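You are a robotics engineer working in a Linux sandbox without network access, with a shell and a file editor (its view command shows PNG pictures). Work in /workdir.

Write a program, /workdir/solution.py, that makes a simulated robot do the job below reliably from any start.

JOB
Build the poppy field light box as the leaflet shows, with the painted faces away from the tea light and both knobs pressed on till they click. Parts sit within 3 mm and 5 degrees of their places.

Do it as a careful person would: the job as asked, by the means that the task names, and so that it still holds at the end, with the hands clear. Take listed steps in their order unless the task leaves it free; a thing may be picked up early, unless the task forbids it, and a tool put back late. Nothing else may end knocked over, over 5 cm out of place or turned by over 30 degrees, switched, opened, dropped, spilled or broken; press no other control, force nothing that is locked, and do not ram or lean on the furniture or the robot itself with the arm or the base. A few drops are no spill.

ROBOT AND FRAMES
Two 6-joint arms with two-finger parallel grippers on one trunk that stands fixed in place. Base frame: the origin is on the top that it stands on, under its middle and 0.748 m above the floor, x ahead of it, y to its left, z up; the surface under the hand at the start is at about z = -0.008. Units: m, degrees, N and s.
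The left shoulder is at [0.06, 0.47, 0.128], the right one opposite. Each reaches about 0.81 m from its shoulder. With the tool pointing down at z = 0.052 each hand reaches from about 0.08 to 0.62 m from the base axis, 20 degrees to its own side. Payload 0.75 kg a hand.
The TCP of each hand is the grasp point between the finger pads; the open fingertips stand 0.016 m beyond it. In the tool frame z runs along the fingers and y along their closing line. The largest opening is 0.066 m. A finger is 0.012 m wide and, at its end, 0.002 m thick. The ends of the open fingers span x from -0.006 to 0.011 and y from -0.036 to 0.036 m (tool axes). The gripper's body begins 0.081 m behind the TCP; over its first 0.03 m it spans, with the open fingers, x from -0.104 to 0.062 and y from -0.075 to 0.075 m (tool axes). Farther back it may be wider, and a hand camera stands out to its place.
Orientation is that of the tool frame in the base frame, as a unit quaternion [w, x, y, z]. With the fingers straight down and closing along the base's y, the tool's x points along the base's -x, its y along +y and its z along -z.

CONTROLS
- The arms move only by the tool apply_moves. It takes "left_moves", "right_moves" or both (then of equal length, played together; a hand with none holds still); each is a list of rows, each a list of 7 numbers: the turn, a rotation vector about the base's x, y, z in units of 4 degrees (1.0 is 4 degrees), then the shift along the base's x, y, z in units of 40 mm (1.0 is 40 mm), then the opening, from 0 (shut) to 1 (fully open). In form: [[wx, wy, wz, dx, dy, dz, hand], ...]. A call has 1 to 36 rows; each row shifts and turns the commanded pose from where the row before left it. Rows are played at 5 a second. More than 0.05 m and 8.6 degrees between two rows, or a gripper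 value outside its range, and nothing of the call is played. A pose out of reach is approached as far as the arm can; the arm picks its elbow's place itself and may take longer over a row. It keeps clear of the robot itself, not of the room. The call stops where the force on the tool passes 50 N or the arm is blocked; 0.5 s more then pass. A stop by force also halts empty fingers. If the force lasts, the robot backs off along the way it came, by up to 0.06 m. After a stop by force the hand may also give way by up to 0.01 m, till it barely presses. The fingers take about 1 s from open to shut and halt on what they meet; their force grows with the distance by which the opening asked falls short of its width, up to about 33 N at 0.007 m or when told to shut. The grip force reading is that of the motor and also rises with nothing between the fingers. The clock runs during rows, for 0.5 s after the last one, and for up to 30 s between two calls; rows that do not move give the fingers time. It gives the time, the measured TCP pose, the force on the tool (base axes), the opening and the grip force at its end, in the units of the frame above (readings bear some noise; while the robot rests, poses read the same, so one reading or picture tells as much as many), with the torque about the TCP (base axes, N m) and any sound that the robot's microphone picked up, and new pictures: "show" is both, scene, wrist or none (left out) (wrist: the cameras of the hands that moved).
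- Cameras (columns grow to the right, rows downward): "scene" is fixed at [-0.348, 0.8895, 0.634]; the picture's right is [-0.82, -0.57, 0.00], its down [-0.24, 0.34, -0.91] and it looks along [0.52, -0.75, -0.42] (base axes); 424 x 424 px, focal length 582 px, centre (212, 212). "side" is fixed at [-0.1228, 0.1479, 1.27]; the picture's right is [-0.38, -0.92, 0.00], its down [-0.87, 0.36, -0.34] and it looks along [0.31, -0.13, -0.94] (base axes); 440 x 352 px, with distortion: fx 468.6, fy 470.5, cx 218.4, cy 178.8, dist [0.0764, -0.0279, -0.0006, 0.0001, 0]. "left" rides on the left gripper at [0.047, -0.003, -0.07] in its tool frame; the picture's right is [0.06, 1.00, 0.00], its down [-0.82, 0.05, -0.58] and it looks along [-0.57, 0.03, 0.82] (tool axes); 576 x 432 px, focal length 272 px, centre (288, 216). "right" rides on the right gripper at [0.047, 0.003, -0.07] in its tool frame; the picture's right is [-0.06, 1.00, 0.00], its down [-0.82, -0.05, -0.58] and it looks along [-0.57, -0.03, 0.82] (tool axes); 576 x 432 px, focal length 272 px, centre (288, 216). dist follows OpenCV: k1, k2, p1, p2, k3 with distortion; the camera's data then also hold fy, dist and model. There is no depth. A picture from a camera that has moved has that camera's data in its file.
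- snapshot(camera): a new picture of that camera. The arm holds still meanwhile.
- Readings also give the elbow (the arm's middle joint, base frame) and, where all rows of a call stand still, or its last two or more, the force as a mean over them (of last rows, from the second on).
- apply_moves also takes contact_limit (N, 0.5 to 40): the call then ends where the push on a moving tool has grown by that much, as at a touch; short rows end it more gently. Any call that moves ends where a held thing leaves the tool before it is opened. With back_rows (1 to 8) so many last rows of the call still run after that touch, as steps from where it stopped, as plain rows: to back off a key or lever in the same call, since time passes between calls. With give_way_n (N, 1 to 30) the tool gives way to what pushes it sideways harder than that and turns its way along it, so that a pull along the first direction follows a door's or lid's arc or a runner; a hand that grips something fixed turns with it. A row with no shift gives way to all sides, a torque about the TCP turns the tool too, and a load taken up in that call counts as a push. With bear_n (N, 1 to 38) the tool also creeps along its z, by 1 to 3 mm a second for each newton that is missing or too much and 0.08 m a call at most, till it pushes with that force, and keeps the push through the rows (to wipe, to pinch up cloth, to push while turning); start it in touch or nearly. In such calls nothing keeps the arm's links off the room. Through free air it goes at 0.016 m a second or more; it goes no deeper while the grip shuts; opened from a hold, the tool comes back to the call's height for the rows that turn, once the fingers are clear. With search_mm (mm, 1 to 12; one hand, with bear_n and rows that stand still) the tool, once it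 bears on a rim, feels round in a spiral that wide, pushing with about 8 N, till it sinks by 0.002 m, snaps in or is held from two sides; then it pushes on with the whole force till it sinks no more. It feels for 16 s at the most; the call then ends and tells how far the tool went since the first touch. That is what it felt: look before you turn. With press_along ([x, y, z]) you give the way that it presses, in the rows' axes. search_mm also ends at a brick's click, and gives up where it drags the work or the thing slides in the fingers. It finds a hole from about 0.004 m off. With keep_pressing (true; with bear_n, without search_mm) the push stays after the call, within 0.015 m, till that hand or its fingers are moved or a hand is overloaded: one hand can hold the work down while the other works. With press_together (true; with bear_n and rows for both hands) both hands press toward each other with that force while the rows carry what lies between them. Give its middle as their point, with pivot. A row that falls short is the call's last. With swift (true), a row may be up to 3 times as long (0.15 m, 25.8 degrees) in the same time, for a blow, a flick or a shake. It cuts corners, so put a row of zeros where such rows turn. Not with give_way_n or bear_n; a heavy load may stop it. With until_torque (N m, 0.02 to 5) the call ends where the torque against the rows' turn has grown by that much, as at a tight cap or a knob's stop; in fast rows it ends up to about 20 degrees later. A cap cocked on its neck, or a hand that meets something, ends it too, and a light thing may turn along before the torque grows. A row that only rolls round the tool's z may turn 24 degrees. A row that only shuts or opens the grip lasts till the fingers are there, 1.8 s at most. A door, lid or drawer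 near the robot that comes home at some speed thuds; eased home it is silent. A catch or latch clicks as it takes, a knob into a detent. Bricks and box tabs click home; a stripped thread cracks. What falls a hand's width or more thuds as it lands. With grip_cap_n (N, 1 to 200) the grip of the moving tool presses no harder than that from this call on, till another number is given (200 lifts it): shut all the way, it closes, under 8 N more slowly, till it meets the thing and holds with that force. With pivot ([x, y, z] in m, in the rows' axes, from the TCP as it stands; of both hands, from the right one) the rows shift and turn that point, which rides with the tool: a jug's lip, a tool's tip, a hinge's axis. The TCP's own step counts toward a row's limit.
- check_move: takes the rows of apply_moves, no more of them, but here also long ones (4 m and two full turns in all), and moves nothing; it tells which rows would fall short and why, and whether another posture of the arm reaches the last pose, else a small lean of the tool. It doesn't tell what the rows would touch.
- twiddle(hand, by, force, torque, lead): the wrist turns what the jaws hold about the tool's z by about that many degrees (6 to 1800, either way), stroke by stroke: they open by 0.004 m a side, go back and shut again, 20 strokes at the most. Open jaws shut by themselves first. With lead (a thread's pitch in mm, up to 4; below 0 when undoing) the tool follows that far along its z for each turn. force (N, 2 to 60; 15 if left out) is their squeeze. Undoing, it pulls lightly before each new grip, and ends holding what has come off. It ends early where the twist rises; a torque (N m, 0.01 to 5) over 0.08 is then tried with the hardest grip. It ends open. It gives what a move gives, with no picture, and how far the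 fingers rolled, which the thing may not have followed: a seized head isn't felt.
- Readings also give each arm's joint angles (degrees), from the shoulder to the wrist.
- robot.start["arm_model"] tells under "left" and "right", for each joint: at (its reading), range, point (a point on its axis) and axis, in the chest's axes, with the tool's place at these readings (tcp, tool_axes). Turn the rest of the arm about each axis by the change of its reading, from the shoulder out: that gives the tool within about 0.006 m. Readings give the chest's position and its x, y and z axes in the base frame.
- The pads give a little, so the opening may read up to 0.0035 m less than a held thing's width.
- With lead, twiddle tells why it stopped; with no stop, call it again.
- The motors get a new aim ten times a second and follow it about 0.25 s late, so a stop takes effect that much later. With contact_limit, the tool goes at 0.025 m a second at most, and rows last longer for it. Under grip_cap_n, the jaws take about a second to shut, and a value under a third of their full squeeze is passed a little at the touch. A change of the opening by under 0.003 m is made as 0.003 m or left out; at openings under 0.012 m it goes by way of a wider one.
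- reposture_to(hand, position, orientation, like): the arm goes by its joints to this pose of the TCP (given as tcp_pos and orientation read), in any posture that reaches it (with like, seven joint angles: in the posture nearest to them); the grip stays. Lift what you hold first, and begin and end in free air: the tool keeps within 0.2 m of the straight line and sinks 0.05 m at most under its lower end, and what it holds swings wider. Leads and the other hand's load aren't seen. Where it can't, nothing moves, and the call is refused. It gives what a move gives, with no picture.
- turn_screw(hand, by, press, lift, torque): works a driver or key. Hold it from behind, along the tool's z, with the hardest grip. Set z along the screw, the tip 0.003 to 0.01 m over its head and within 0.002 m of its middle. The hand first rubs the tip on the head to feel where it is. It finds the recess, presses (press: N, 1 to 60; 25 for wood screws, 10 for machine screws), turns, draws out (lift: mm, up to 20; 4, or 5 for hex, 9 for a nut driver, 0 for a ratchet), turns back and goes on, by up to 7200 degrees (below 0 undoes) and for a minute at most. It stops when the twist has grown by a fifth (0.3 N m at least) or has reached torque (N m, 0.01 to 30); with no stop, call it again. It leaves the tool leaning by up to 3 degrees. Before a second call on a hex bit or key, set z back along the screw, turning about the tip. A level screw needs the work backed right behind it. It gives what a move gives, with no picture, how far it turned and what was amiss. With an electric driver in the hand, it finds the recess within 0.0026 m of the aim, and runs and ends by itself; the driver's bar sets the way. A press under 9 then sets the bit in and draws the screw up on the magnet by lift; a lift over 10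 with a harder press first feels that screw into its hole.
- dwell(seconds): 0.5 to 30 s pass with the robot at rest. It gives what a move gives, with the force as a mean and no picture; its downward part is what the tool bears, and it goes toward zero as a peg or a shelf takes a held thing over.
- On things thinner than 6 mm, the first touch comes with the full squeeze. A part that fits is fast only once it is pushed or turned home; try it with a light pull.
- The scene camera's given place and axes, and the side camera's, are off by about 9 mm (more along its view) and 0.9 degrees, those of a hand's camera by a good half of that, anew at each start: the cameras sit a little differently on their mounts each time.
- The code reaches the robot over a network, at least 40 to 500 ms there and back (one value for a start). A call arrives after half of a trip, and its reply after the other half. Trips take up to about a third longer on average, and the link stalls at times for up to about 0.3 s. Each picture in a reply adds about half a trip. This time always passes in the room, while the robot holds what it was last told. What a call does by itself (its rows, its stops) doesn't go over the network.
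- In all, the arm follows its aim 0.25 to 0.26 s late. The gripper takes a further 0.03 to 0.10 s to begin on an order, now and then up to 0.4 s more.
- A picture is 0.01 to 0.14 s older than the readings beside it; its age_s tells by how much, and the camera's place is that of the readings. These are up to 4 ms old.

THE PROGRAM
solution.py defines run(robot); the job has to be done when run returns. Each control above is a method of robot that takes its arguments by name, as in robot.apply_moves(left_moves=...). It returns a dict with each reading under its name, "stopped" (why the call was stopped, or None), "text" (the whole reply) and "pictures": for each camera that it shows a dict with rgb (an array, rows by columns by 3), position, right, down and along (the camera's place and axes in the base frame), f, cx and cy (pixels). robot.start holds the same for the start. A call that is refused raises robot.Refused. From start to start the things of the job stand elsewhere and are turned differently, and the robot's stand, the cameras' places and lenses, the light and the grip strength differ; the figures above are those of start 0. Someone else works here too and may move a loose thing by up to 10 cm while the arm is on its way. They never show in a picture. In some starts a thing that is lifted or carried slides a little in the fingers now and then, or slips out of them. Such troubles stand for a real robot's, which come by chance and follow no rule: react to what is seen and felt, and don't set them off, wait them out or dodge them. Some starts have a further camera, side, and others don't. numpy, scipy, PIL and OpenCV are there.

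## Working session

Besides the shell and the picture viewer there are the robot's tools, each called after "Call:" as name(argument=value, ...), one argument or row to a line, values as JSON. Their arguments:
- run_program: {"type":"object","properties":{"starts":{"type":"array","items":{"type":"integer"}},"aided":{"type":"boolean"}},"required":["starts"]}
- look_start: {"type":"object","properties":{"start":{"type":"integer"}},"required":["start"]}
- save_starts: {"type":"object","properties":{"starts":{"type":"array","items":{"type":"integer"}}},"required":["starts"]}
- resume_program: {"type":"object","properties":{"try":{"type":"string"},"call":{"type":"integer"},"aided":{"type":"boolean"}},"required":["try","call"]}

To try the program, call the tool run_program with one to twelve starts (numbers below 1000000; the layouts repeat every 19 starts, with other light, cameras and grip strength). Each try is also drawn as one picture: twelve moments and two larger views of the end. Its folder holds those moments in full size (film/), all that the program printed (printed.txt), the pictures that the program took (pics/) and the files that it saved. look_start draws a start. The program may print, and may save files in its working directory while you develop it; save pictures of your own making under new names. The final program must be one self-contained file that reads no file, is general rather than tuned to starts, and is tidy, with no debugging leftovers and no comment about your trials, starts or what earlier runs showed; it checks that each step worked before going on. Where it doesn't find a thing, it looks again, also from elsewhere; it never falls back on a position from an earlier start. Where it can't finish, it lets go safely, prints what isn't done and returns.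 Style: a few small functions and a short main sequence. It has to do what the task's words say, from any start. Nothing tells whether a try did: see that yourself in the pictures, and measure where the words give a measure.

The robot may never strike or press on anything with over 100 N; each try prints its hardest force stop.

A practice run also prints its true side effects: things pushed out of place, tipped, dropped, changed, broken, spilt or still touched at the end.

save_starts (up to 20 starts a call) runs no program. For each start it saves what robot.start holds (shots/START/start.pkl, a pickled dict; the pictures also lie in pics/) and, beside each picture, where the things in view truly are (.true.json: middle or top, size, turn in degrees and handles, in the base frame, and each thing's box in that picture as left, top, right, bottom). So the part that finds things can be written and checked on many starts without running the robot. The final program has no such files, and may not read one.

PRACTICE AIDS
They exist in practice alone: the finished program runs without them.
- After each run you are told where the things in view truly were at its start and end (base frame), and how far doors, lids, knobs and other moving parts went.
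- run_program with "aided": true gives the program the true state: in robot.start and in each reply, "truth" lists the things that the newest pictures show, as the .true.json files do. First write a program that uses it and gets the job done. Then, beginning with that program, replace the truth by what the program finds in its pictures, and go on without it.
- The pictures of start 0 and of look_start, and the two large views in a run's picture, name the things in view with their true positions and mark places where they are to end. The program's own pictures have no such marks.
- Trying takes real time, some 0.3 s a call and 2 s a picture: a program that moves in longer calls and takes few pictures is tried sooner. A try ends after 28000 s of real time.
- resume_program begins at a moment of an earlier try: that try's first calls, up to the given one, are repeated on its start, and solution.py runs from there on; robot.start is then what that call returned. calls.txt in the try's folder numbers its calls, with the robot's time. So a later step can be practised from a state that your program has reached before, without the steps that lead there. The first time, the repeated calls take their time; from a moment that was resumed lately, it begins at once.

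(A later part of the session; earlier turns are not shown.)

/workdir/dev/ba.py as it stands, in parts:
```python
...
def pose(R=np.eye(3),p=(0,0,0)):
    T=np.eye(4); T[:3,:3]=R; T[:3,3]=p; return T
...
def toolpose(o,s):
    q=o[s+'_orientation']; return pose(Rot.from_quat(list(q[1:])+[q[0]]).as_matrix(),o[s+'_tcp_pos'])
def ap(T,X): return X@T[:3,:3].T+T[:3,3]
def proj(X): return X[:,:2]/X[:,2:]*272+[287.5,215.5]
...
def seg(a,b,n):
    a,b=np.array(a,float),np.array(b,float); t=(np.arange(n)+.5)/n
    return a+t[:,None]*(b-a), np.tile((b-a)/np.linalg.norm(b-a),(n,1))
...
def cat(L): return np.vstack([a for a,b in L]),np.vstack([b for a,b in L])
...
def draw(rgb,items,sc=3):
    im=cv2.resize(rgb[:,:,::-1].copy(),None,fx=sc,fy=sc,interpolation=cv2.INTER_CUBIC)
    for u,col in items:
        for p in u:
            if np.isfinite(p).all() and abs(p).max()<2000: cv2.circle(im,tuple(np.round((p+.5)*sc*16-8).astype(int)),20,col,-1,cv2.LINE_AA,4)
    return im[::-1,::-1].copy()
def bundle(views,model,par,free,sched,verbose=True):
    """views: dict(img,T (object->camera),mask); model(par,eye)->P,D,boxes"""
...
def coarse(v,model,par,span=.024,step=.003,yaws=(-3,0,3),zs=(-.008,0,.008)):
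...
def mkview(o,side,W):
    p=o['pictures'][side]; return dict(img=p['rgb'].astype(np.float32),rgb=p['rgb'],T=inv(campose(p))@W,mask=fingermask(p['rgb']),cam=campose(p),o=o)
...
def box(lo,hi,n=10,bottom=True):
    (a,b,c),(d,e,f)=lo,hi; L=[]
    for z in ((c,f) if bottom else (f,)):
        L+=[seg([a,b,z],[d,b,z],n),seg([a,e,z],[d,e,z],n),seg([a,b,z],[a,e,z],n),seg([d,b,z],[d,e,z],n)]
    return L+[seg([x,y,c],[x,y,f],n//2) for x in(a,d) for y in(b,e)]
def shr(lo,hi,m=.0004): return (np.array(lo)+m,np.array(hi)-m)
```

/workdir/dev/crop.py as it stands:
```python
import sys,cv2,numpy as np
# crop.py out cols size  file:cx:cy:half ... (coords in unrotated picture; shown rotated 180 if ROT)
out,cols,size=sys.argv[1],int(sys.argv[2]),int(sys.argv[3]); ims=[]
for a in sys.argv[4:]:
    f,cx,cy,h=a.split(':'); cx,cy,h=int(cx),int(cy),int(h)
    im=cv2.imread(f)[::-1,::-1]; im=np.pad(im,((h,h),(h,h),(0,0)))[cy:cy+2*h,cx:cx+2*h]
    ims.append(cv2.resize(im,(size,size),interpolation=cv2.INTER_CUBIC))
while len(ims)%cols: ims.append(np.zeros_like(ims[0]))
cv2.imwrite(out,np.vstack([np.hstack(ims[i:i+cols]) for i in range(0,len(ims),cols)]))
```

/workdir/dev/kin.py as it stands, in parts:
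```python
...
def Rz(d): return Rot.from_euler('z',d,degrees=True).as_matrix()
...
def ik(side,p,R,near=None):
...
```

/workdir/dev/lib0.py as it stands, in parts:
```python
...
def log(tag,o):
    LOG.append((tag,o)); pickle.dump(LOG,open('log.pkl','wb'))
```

View /workdir/dev/m.png

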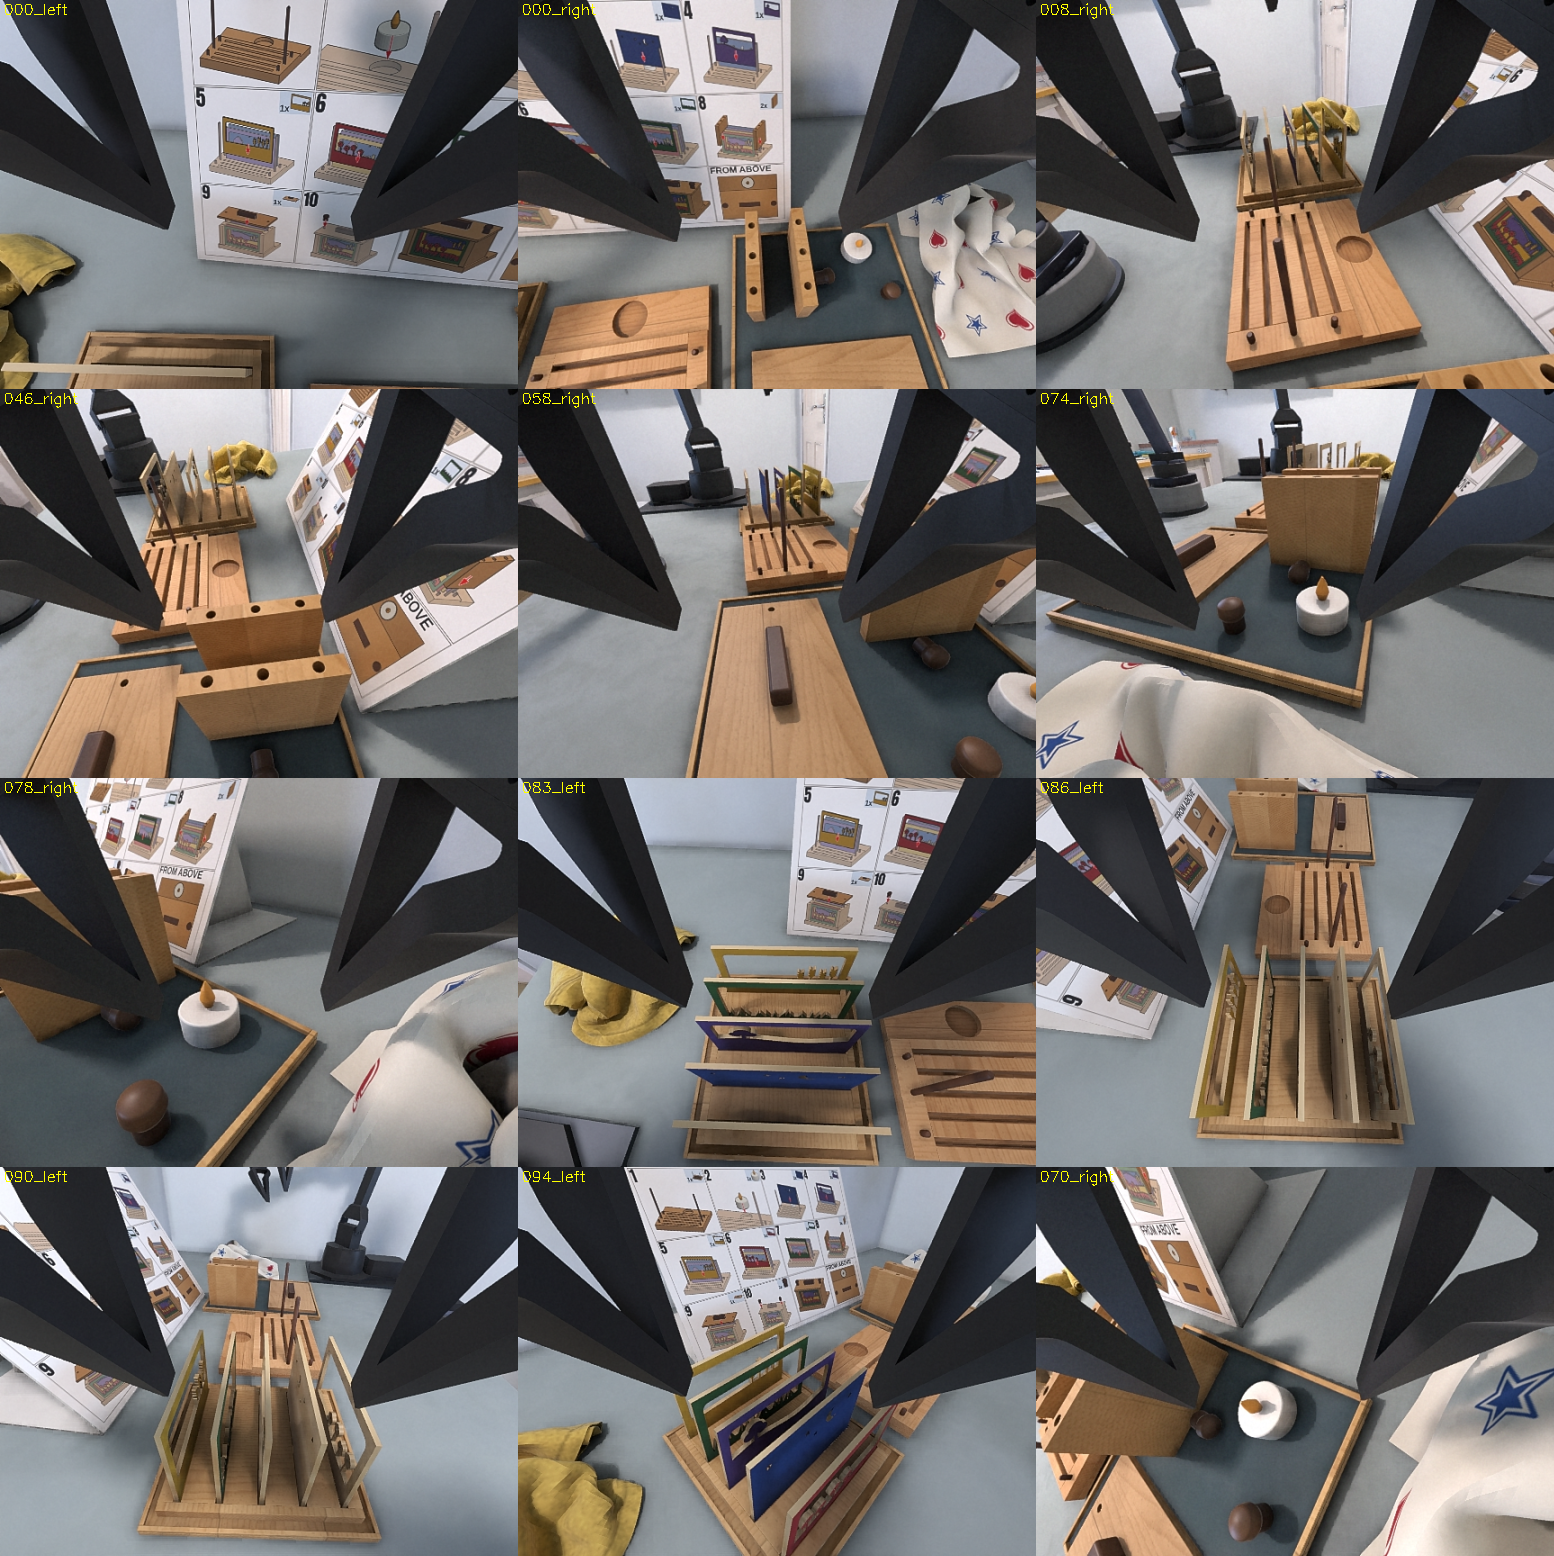

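```bash
cd /workdir/dev; cat ../runs/005_start0/solution.py; cat an1.py; python - <<'E'
import pickle
L=pickle.load(open('../runs/005_start0/log.pkl','rb'))
import collections
print(collections.Counter(t for t,o in L))
print(L[3][1]['text'])
print({k:v for k,v in L[3][1].items() if k not in('text','pictures')})
E
```

```text
import sys,time; sys.path.insert(0,'/workdir/dev')
from lib0 import *
def run(robot):
    L=Arm(robot,'left'); R=Arm(robot,'right')
    log('start',robot.start)
    R.go([0.25,-0.25,0.25],DOWN)
    # step tests
    P0=np.array([0.25,0.02,0.15])
    L.go([0.27,0.1,0.2],DOWN); L.go([0.25,0.02,0.2],Rz(-85)@DOWN); L.go(P0)
    def step(d,tag,show='none',w=None):
        o=L.go(L.cp+np.array(d)*.001,show=show,hold=0,R=None if w is None else Rot.from_rotvec(w,degrees=True).as_matrix()@L.cR); o['cp']=L.cp.copy(); o['cR']=L.cR.copy(); log(tag,o)
    for ax in range(3):
        e=np.eye(3)[ax]
        for sgn,n in((1,8),(-1,16),(1,8)):
            for i in range(n): step(e*sgn*2,f'step{ax}','wrist' if i%4==3 else 'none')
    for ax in range(3):
        e=np.eye(3)[ax]
        for sgn,n in((1,4),(-1,8),(1,4)):
            for i in range(n): step([0,0,0],f'turn{ax}','wrist' if i%4==3 else 'none',w=e*sgn*.6)
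    for i in range(3):
        o=robot.dwell(seconds=3); o['cp']=L.cp.copy(); o['cR']=L.cR.copy(); log('dwell',o)
    L.go([0.24,0.1,0.24],DOWN)
    for g in(0,.06,.2,.6,1):
        log('own',L.go(L.cp,g=g,show='wrist',hold=6))
    p,Rm=cam_pose([0.24,0.1,0.29],0.24,90,5,15)
    R.go(p,Rm)
    for yaw,g in((0,1),(0,0),(-45,0),(-90,0),(-90,1),(-135,1),(45,1),(90,1),(90,0)):
        L.go(L.cp,Rz(yaw)@DOWN,g=g,hold=4); o=robot.snapshot(camera='right'); o['L']=L.o; log('grip',o)
from ba import *
np.set_printoptions(linewidth=200,suppress=True)
L=pickle.load(open('/workdir/runs/005_start0/log.pkl','rb'))
for i,(tag,o) in enumerate(L):
    if 'cp' not in o: continue
    if tag in('step0',) and i%2: continue
    if tag[:4]=='turn' and i%2: continue
    T=toolpose(o,'left'); qc=ik('left',o['cp'],o['cR']); q=ik('left',T[:3,3],T[:3,:3])
    if tag in('step1','step2','turn1','dwell'): print(tag,np.round((o['cp']-[.25,.02,.15])*1000).astype(int),np.round((T[:3,3]-[.25,.02,.15])*1000,1),np.round(q-qc,2),np.round(q,2),o['left_force'])
Counter({'step0': 32, 'step1': 32, 'step2': 32, 'turn0': 16, 'turn1': 16, 'turn2': 16, 'grip': 9, 'own': 5, 'dwell': 3, 'start': 1})
clock: 11.2
left_tcp_pos: [0.2535, 0.021, 0.151]
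left_orientation: [-0.007, 0.677, 0.736, -0.007]
left_force: [-5.1, 10.3, -3.2]
left_ft_torque: [-0.28, -0.05, 0.03]
left_gripper_width: 0.066
left_finger_force: 0.0
left_joint angles: [66.2, 27.3, 0.0, 65.8, 1.1, 87.3, -19.1]
left_elbow: [0.1368, 0.2951, 0.367]
right_tcp_pos: [0.2504, -0.2486, 0.251]
right_orientation: [-0.002, 0.001, 1.0, -0.001]
right_force: [4.9, 5.8, 4.1]
right_ft_torque: [-0.2, 0.1, -0.03]
right_gripper_width: 0.066
right_finger_force: 0.0
right_joint angles: [49.3, -12.5, 0.0, 99.3, 0.1, 93.5, 49.3]
right_elbow: [0.0559, -0.475, 0.434]
left joints allow a turn about the tool's z of: [150.0, -190.0]
chest position: [0.0001, 0.0001, 0.128]
chest axes: [[1.0, 0.0, 0.0], [0.0, 1.0, 0.0], [0.0, 0.0, 1.0]]
{'stopped': None, 'clock': 11.2, 'left_tcp_pos': [0.2535, 0.021, 0.151], 'left_orientation': [-0.007, 0.677, 0.736, -0.007], 'left_force': [-5.1, 10.3, -3.2], 'left_ft_torque': [-0.28, -0.05, 0.03], 'left_gripper_width': 0.066, 'left_finger_force': 0.0, 'left_joint angles': [66.2, 27.3, 0.0, 65.8, 1.1, 87.3, -19.1], 'left_elbow': [0.1368, 0.2951, 0.367], 'right_tcp_pos': [0.2504, -0.2486, 0.251], 'right_orientation': [-0.002, 0.001, 1.0, -0.001], 'right_force': [4.9, 5.8, 4.1], 'right_ft_torque': [-0.2, 0.1, -0.03], 'right_gripper_width': 0.066, 'right_finger_force': 0.0, 'right_joint angles': [49.3, -12.5, 0.0, 99.3, 0.1, 93.5, 49.3], 'right_elbow': [0.0559, -0.475, 0.434], "left joints allow a turn about the tool's z of": [150.0, -190.0], 'chest position': [0.0001, 0.0001, 0.128], 'chest axes': [[1.0, 0.0, 0.0], [0.0, 1.0, 0.0], [0.0, 0.0, 1.0]], 'cp': array([0.256, 0.02 , 0.15 ]), 'cR': array([[-0.08715574,  0.9961947 ,  0.        ],
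       [ 0.9961947 ,  0.08715574,  0.        ],
       [ 0.        ,  0.        , -1.        ]])}
```

```bash
cd /workdir/dev; cat > an4.py <<'E'
from ba import *
np.set_printoptions(linewidth=200,suppress=True)
L=pickle.load(open('/workdir/runs/005_start0/log.pkl','rb'))
QC=[];Q=[]
for i,(tag,o) in enumerate(L):
    if 'cp' not in o: continue
    T=toolpose(o,'left'); QC.append(ik('left',o['cp'],o['cR'])); Q.append(ik('left',T[:3,3],T[:3,:3]))
QC=np.array(QC);Q=np.array(Q)
im=np.full((900,1500,3),255,np.uint8)
for j in range(6):
    c=QC[:,j]-np.median(QC[:,j]); q=Q[:,j]-np.median(QC[:,j]); x0=(j%2)*750; y0=(j//2)*300+150
    for d in range(-3,4): cv2.line(im,(x0,y0-d*45),(x0+740,y0-d*45),(220,220,220),1)
    for v,col in((c,(255,0,0)),(q,(0,0,255))):
        pts=np.stack([x0+np.arange(len(v))*5,y0-v*45],1).round().astype(np.int32); cv2.polylines(im,[pts],False,col,1,cv2.LINE_AA)
        for p in pts: cv2.circle(im,tuple(p),2,col,-1)
    cv2.putText(im,str(j),(x0+5,y0-120),0,1,(0,0,0))
cv2.imwrite('m.png',im)
E
python an4.py
```

```text
(no output)
```

View /workdir/dev/m.png

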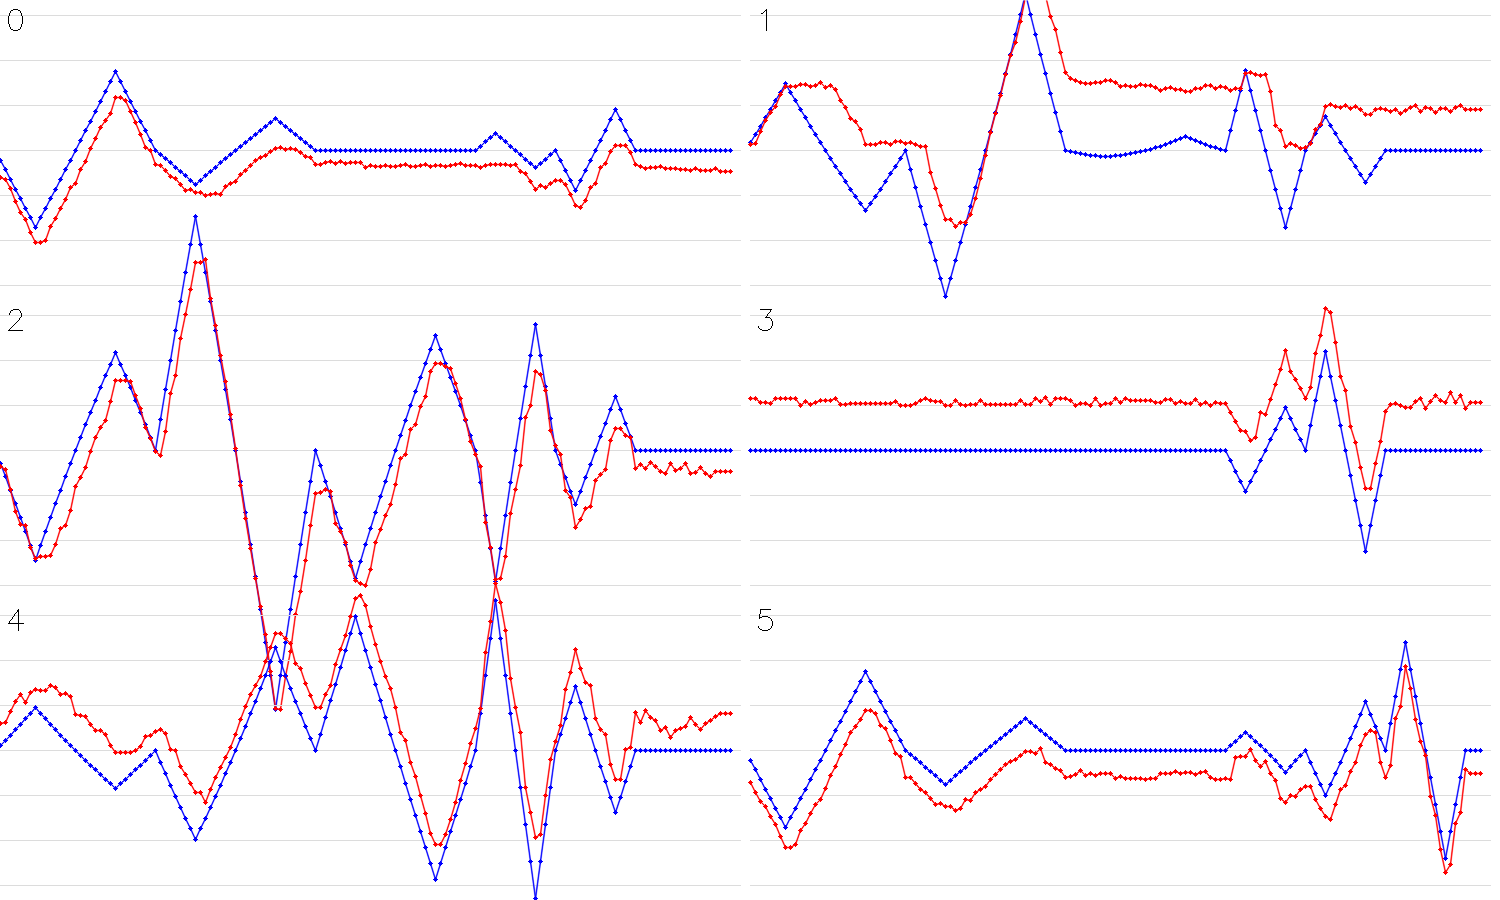

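```bash
cd /workdir/dev; cat > an5.py <<'E'
from ba import *
L=pickle.load(open('/workdir/runs/005_start0/log.pkl','rb'))
G=[o for t,o in L if t=='grip']
ims=[]
for i in (0,1,3,4,5,8):
    im=G[i]['pictures']['right']['rgb'][::-1,::-1,::-1]; im=(255*(im/255.)**.6).astype(np.uint8)
    ims.append(cv2.resize(im[60:360,170:400],None,fx=2.2,fy=2.2,interpolation=cv2.INTER_CUBIC))
cv2.imwrite('m.png',np.vstack([np.hstack(ims[:3]),np.hstack(ims[3:])]))
W=[o for t,o in L if t=='own']
ims=[(255*(o['pictures']['left']['rgb'][::-1,::-1,::-1]/255.)**.6).astype(np.uint8) for o in W]
cv2.imwrite('m1.png',np.vstack([np.hstack(ims[:2]),np.hstack(ims[2:4])]))
print([o['left_gripper_width'] for o in W]); print({k:v for k,v in W[0]['pictures']['left'].items() if k!='rgb'})
E
python an5.py
```

```text
[0.0, 0.0039, 0.0131, 0.04, 0.066]
{'position': array([0.1933, 0.0952, 0.306 ]), 'right': array([-0.0586,  0.9982,  0.0135]), 'down': array([0.8151, 0.0401, 0.578 ]), 'along': array([ 0.5764,  0.045 , -0.8159]), 'f': 272.0, 'cx': 288.0, 'cy': 216.0, 'age_s': 0.077}
```

View /workdir/dev/m.png

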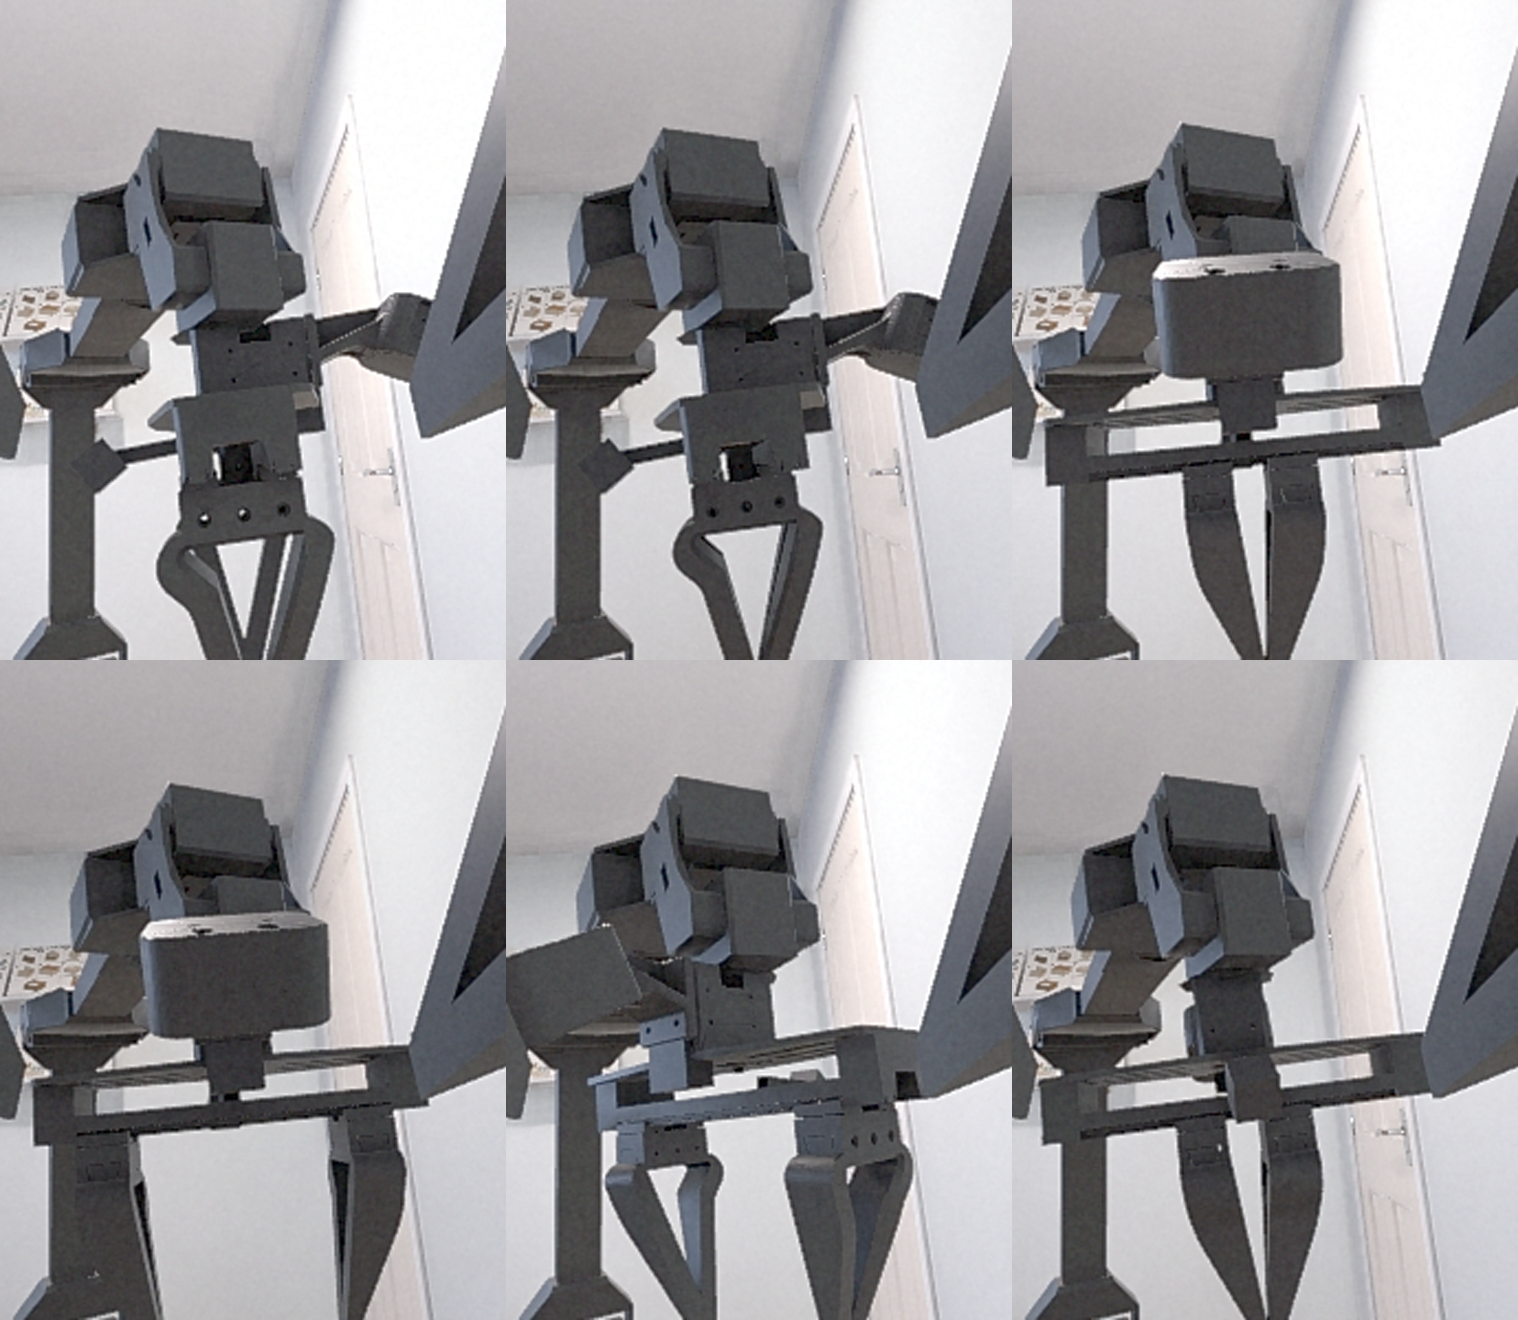

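View /workdir/dev/m1.png

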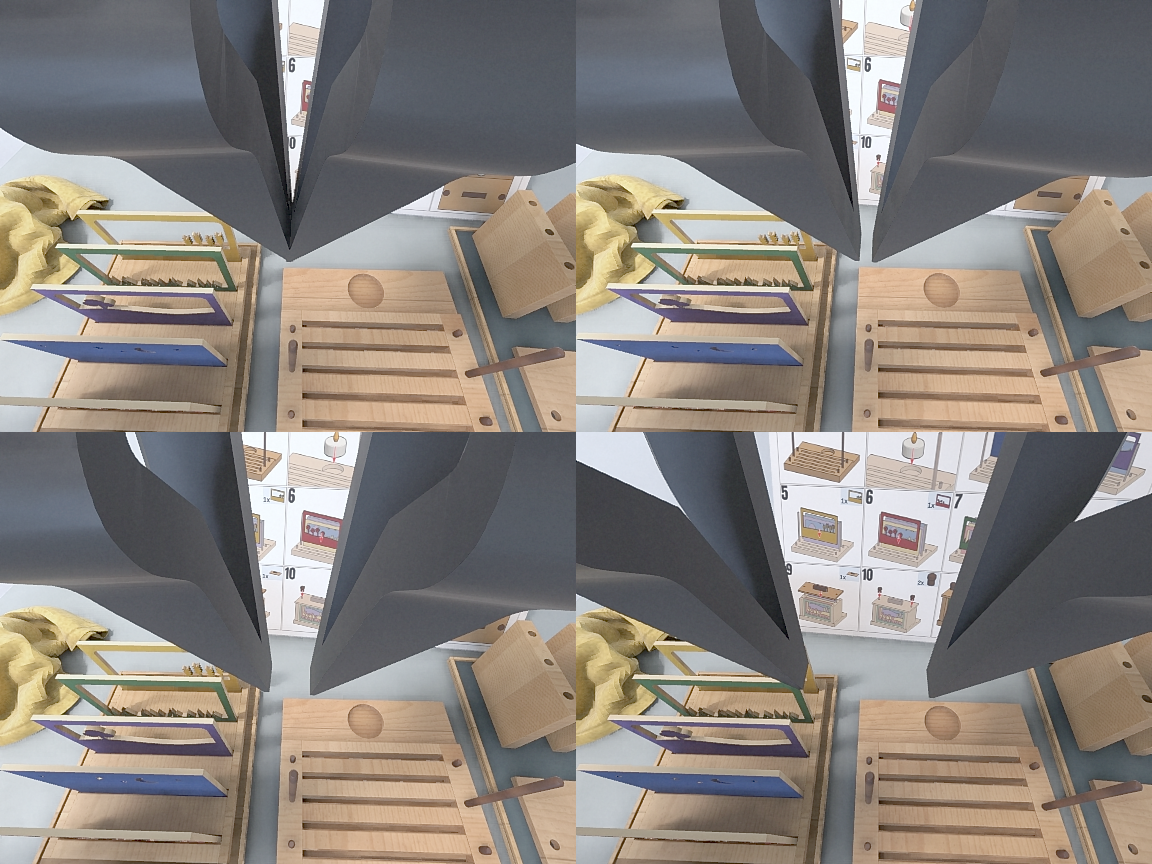

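```bash
cd /workdir/dev; P=../runs/004_start0/pics; python crop.py m.png 3 500 $P/090_left.png:290:300:140 $P/094_left.png:290:290:150 $P/074_right.png:217:248:32 $P/074_right.png:318:238:42 $P/078_right.png:158:372:45 $P/058_right.png:460:292:32
```

```text
(no output)
```

View /workdir/dev/m.png

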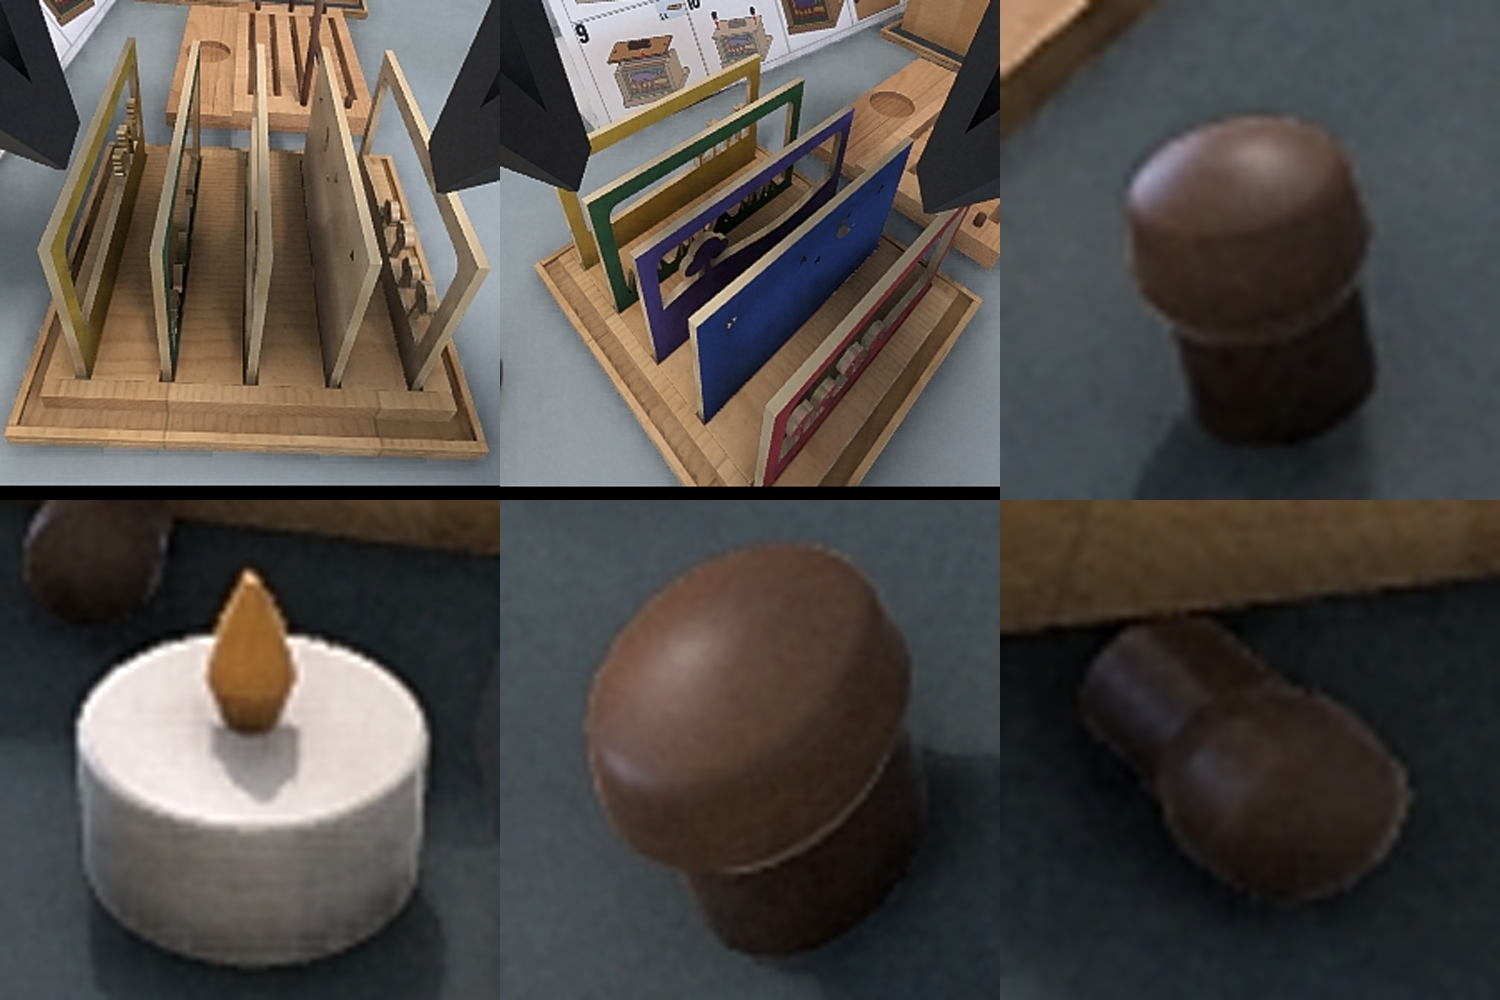

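```bash
cd /workdir/dev; cat > ba_rack.py <<'E'
from ba import *
L=pickle.load(open('/workdir/runs/004_start0/log.pkl','rb'))
par=dict(tx=.09,ty=.1,th=.010,rim=.004,bx=.078,by=.087,bh=.018,fl=.006,pitch=.036,pt=.002,pl=.07,top=.106)
for k in range(5): par['y%d'%k]=0; par['x%d'%k]=0
def model(p,eye):
    E=[];B=[]
    for d in(0,p['rim']):
        x,y=p['tx']-d,p['ty']-d; E+=box([-x,-y,0],[x,y,p['th']],16,False)[:4]
    E+=box([-p['tx'],-p['ty'],0],[p['tx'],p['ty'],0],16,False)[:4]; B.append(shr([-p['tx'],-p['ty'],0],[p['tx'],p['ty'],.006]))
    lo,hi=[-p['bx'],-p['by'],p['fl']],[p['bx'],p['by'],p['bh']]; E+=box(lo,hi,12,False); B.append(shr(lo,hi))
    for k in range(5):
        y=(k-2)*p['pitch']+p['y%d'%k]; x=p['x%d'%k]; lo,hi=[x-p['pl'],y-p['pt'],.018],[x+p['pl'],y+p['pt'],p['top']]
        E+=box(lo,hi,14,False); B.append(shr(lo,hi))
    return (*cat(E),B)
W=pose(Rz(-85),[0.258,0.227,-0.008])
V=[mkview(o,'left',W) for tag,o in L if tag=='rack']
for v in V:
    g=v['rgb'].astype(float); m=((g.max(2)<70)&(abs(g[...,0]-g[...,1])<7)).astype(np.uint8); v['mask']=cv2.dilate(cv2.morphologyEx(m,cv2.MORPH_OPEN,np.ones((15,15))),np.ones((7,7)))>0
    print(coarse(v,model,par,step=.002,zs=(-.016,-.008,0,.008,.016)))
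free=[k for k in par if k not in('pl','top','fl','pitch','x2')]
bundle(V,model,par,free,[(6,3,0),(5,2,0),(5,2,1),(4,2,1),(4,1.5,1),(3,1,1),(3,1,1)])
print({k:float(round(v*1000,2)) for k,v in par.items()})
ims=[draw(v['rgb'],[(v['u'],(0,255,0))],3)[400:,400:1400] for v in V]
cv2.imwrite('m.png',cv2.resize(np.vstack([np.hstack(ims[:2]),np.hstack(ims[2:])]),None,fx=.7,fy=.7,interpolation=cv2.INTER_AREA))
E
python ba_rack.py; grep -E "leaflet|case parts|grooved" survey.txt | awk '{printf "%s", $0; if (NR%3==0) print ""}' | sed -E 's/\[0.23, 0.26, 0.016\]//; s/\[0.184, 0.158, 0.126\]//; s/ 0 \[[^]]*\]//g; s/ +/ /g'
```

```text
0.6897971
0.6842693
0.62712723
0.64006186
6 median res 0.283 1823
5 median res 0.176 1812
5 median res 0.129 1847
4 median res 0.128 1852
4 median res 0.124 1851
3 median res 0.118 1849
3 median res 0.118 1849
{'tx': 89.94, 'ty': 99.99, 'th': 9.35, 'rim': 3.61, 'bx': 78.0, 'by': 88.13, 'bh': 17.57, 'fl': 6.0, 'pitch': 36.0, 'pt': 2.07, 'pl': 70.0, 'top': 106.0, 'y0': -0.01, 'x0': -0.02, 'y1': -0.04, 'x1': 0.01, 'y2': -0.02, 'x2': 0.0, 'y3': -0.05, 'x3': -0.12, 'y4': -0.01, 'x4': -0.07}
 case parts board [0.293, -0.215, 0.0] -88.0 grooved base [0.262, 0.016, 0.055] -85.0 light box leaflet [0.532, 0.031, 0.124] [0.42, 0.193, 0.265] -89.0
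 case parts board [0.239, -0.24, -0.002] -97.0 grooved base [0.19, 0.002, 0.053] -97.0 light box leaflet [0.513, -0.006, 0.123] [0.42, 0.193, 0.265] -97.0
 case parts board [0.288, -0.264, 0.006] -96.0 grooved base [0.262, -0.038, 0.061] 0.0 light box leaflet [0.56, -0.046, 0.13] [0.42, 0.193, 0.265] -95.0
 case parts board [0.276, -0.249, 0.006] -89.0 grooved base [0.181, -0.006, 0.061] 169.0 light box leaflet [0.52, -0.053, 0.131] [0.42, 0.193, 0.265] -89.0
 case parts board [0.236, -0.24, 0.0] -95.0 grooved base [0.184, 0.004, 0.055] -167.0 light box leaflet [0.499, -0.025, 0.124] [0.42, 0.193, 0.265] -95.0
 case parts board [0.299, -0.225, 0.002] -90.0 grooved base [0.315, 0.007, 0.057] 88.0 light box leaflet [0.547, -0.005, 0.127] [0.42, 0.193, 0.265] -90.0
 case parts board [0.257, -0.253, 0.002] -91.0 grooved base [0.164, -0.016, 0.057] 11.0 light box leaflet [0.504, -0.019, 0.127] [0.42, 0.193, 0.265] -91.0
 case parts board [0.256, -0.217, -0.002] -88.0 grooved base [0.224, 0.042, 0.053] -13.0 light box leaflet [0.49, 0.031, 0.123] [0.42, 0.193, 0.265] -88.0
 case parts board [0.335, -0.256, 0.003] -84.0 grooved base [0.294, -0.021, 0.057] -85.0 light box leaflet [0.555, 0.004, 0.127] [0.42, 0.193, 0.265] -84.0
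 case parts board [0.266, -0.227, 0.005] -86.0 grooved base [0.226, 0.017, 0.06] -83.0 light box leaflet [0.492, 0.028, 0.129] [0.42, 0.193, 0.265] -86.0
 case parts board [0.258, -0.23, 0.005] -87.0 grooved base [0.217, 0.009, 0.06] -90.0 light box leaflet [0.49, 0.059, 0.13] [0.42, 0.193, 0.265] -87.0
 case parts board [0.288, -0.227, 0.003] -95.0 grooved base [0.295, 0.038, 0.057] -98.0 light box leaflet [0.552, -0.015, 0.127] [0.42, 0.193, 0.265] -94.0
 case parts board [0.275, -0.207, -0.002] -84.0 grooved base [0.271, 0.036, 0.053] -95.0 light box leaflet [0.495, 0.046, 0.123] [0.42, 0.193, 0.265] -83.0
 case parts board [0.258, -0.228, 0.003] -92.0 grooved base [0.272, 0.019, 0.058] -173.0 light box leaflet [0.511, 0.022, 0.127] [0.42, 0.193, 0.265] -91.0
 case parts board [0.304, -0.203, 0.006] -89.0 grooved base [0.279, 0.036, 0.061] -101.0 light box leaflet [0.546, 0.036, 0.131] [0.42, 0.193, 0.265] -89.0
 case parts board [0.339, -0.254, 0.005] -95.0 grooved base [0.249, -0.006, 0.059] -108.0 light box leaflet [0.602, -0.038, 0.129] [0.42, 0.193, 0.265] -95.0
 case parts board [0.361, -0.227, 0.004] -84.0 grooved base [0.308, 0.006, 0.059] -84.0 light box leaflet [0.579, 0.061, 0.128] [0.42, 0.193, 0.265] -85.0
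 case parts board [0.322, -0.274, 0.005] -89.0 grooved base [0.293, -0.039, 0.059] -95.0 light box leaflet [0.563, -0.033, 0.129] [0.42, 0.193, 0.265] -89.0
 case parts board [0.283, -0.222, 0.004] -87.0 grooved base [0.291, 0.004, 0.059] -3.0 light box leaflet [0.514, 0.028, 0.129] [0.42, 0.193, 0.265] -87.0/workdir/dev/ba.py:18: RuntimeWarning: invalid value encountered in divide
  return a+t[:,None]*(b-a), np.tile((b-a)/np.linalg.norm(b-a),(n,1))
```

View /workdir/dev/m.png

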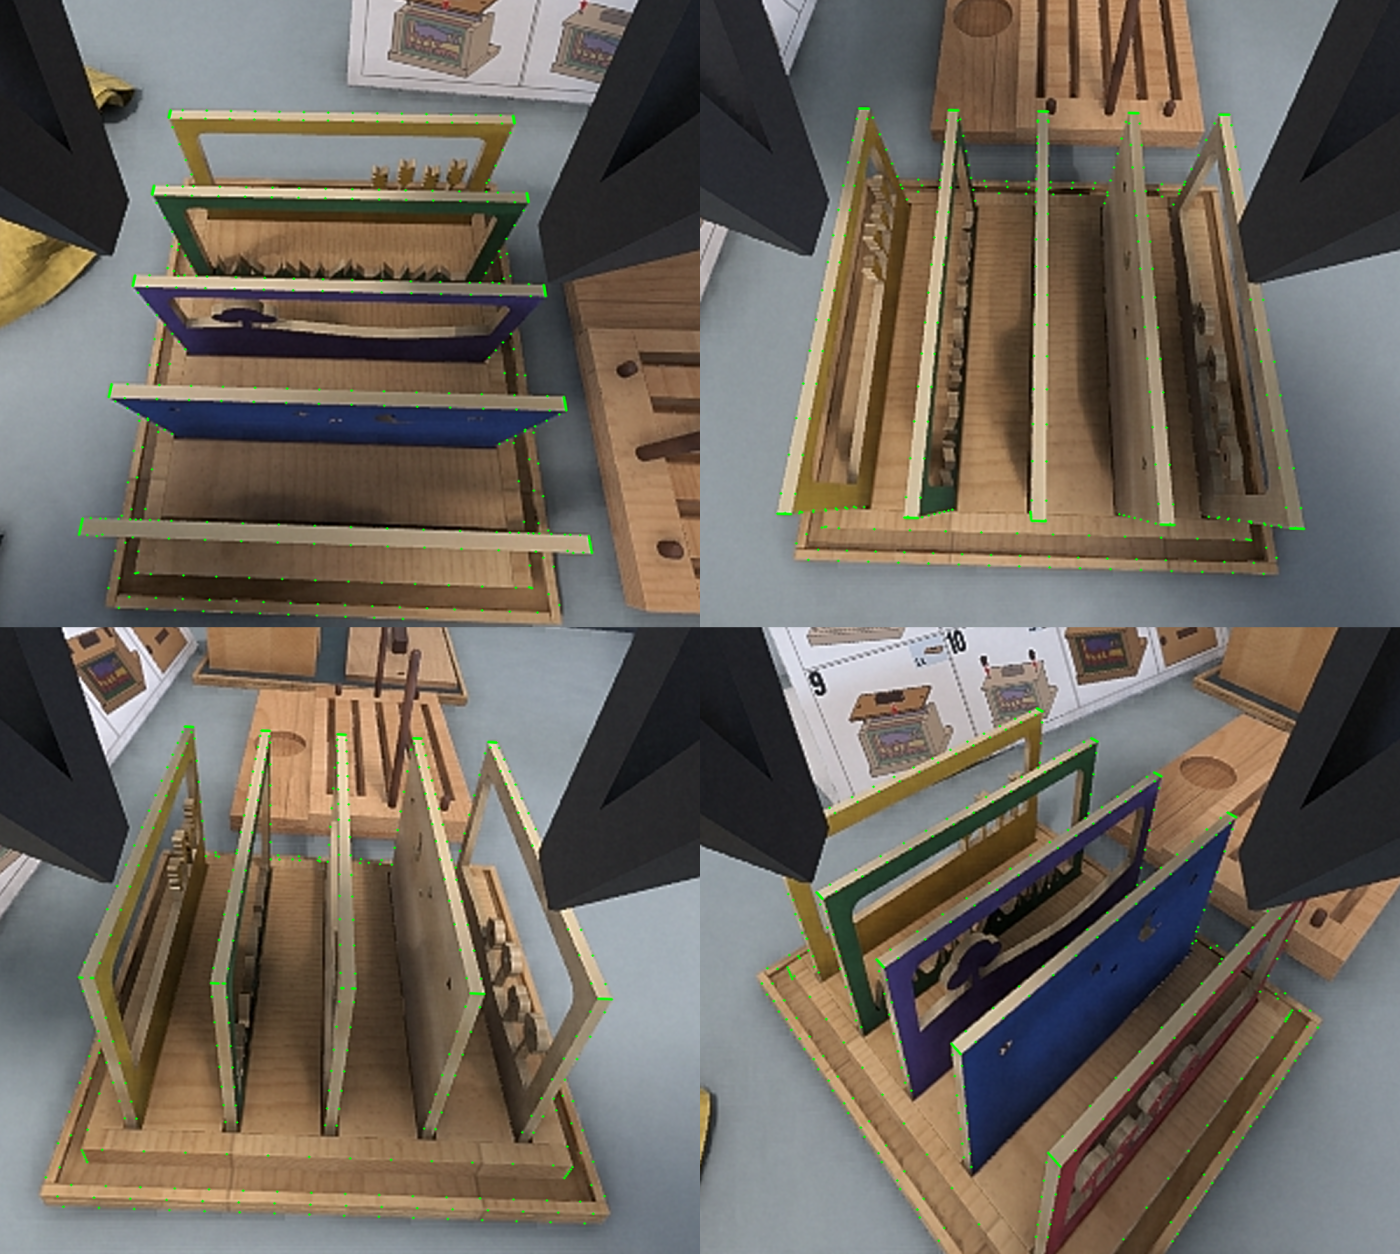

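```bash
cd /workdir/dev; cat > ba_knob.py <<'E'
from ba import *
import ba
L=pickle.load(open('/workdir/runs/004_start0/log.pkl','rb'))
par=dict(kx=0.0813,ky=0.0342,r1=.008,z1=.013,r2=.01,z2=.021,r3=.006,z3=.024,z4=.025,tx=.0543,ty=.0942,tr=.019,th=.017,fr=.005,fz=.025,ft=.037, ln=25e-3,lx=-.246,ly=.142,lyaw=0,lw=.21,lh=.29,lz=0)
def lathe(prof,eye,n=3):
    P=[];D=[]; d=np.hypot(*eye[:2]); a=np.arctan2(eye[1],eye[0])
    for (r0,z0),(r1,z1) in zip(prof,prof[1:]):
        nr,nz=z1-z0,r0-r1
        if nr<=0: continue
        c=np.clip((nr*r0+nz*(z0-eye[2]))/(nr*d),-1,1)
        for s in(1,-1):
            b=a+s*np.arccos(c); u=np.array([np.cos(b),np.sin(b)]); P.append(seg([*(r0*u),z0],[*(r1*u),z1],n))
    return P
def model(p,eye):
    E=[];B=[]
    for d in(0,.004):
        x,y=.115-d,.13-d; E+=box([-x,-y,0],[x,y,.0095],16,False)[:4]
    for x in(-.082,-.03):
        lo,hi=[x-.007,.068-.052,.006],[x+.007,.068+.052,.0945]; E+=box(lo,hi,12); B.append(shr(lo,hi))
    lo,hi=[-.092,-.122,.006],[.092,-.014,.013]; E+=box(lo,hi,16); B.append(shr(lo,hi))
    for c,prof,rings in(([p['kx'],p['ky'],.006],[(p['r1'],0),(p['r1'],p['z1']),(p['r2'],p['z1']),(p['r2'],p['z2'])],[(p['r1'],0,1),(p['r2'],p['z1'],1),(p['r2'],p['z2'],0)]),([p['tx'],p['ty'],.006],[(p['tr'],0),(p['tr'],p['th'])],[(p['tr'],0,1),(p['tr'],p['th'],0)])):
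        c=np.array(c); e=eye-c; a=np.arctan2(e[1],e[0])
        E+=[(P+c,D) for P,D in lathe(prof,e,5)]
        for r,z,half in rings:
            t=a+np.linspace(-1.3,1.3,14)*(1 if half else 2.25); E.append((c+np.stack([r*np.cos(t),r*np.sin(t),z+0*t],1),np.stack([-np.sin(t),np.cos(t),0*t],1)))
    return (*cat(E),B)
W=pose(Rz(-88),[0.293,-0.215,-0.008])
V=[mkview(o,'right',W) for tag,o in L[11:21]]
for v in V:
    g=v['rgb'].astype(float); m=((g.max(2)<70)&(abs(g[...,0]-g[...,1])<4)&(abs(g[...,2]-g[...,1])<7)).astype(np.uint8); v['mask']=cv2.dilate(cv2.morphologyEx(m,cv2.MORPH_OPEN,np.ones((19,19))),np.ones((7,7)))>0
    print(coarse(v,model,par,step=.002,zs=(-.016,-.008,0,.008,.016)))
free=['kx','ky','r1','z1','r2','z2','tx','ty','tr','th']
bundle(V,model,par,free,[(6,3,0),(5,2,0),(5,2,1),(4,2,1),(4,1.5,1),(3,1,1),(3,1,1)])
print({k:float(round(par[k]*1000,2)) for k in free})
pickle.dump((V,par),open('Vknob.pkl','wb'))
ims=[]
for i in(7,8,9):
  for c in([par['kx'],par['ky'],.018],[par['tx'],par['ty'],.02]):
    v=V[i]; c=np.array(c); u=proj(ap(v['T'],c[None]))[0]; h=45
    extra=np.array([[c[0],c[1],.006+z] for z in(.025,.037)])
    im=draw(v['rgb'],[(v['u'],(0,255,0)),(proj(ap(v['T'],extra)),(0,0,255))],5)[::-1,::-1]; im=np.pad(im,((h*5,)*2,(h*5,)*2,(0,0)))
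    x,y=(u*5).astype(int); ims.append(im[y:y+h*10,x:x+h*10][::-1,::-1])
cv2.imwrite('m.png',np.vstack([np.hstack(ims[0::2]),np.hstack(ims[1::2])]))
E
python ba_knob.py
```

```text
0.528013
0.40474364
0.4554719
0.60292494
0.4111021
0.5896803
0.6039377
0.43093106
0.57710344
0.34397483
6 median res 0.723 3189
5 median res 0.352 3137
5 median res 0.256 3163
4 median res 0.23 3174
4 median res 0.205 3131
3 median res 0.189 3076
3 median res 0.187 3085
{'kx': 82.06, 'ky': 34.13, 'r1': 7.94, 'z1': 12.6, 'r2': 9.12, 'z2': 21.23, 'tx': 54.74, 'ty': 94.04, 'tr': 18.73, 'th': 18.39}
```

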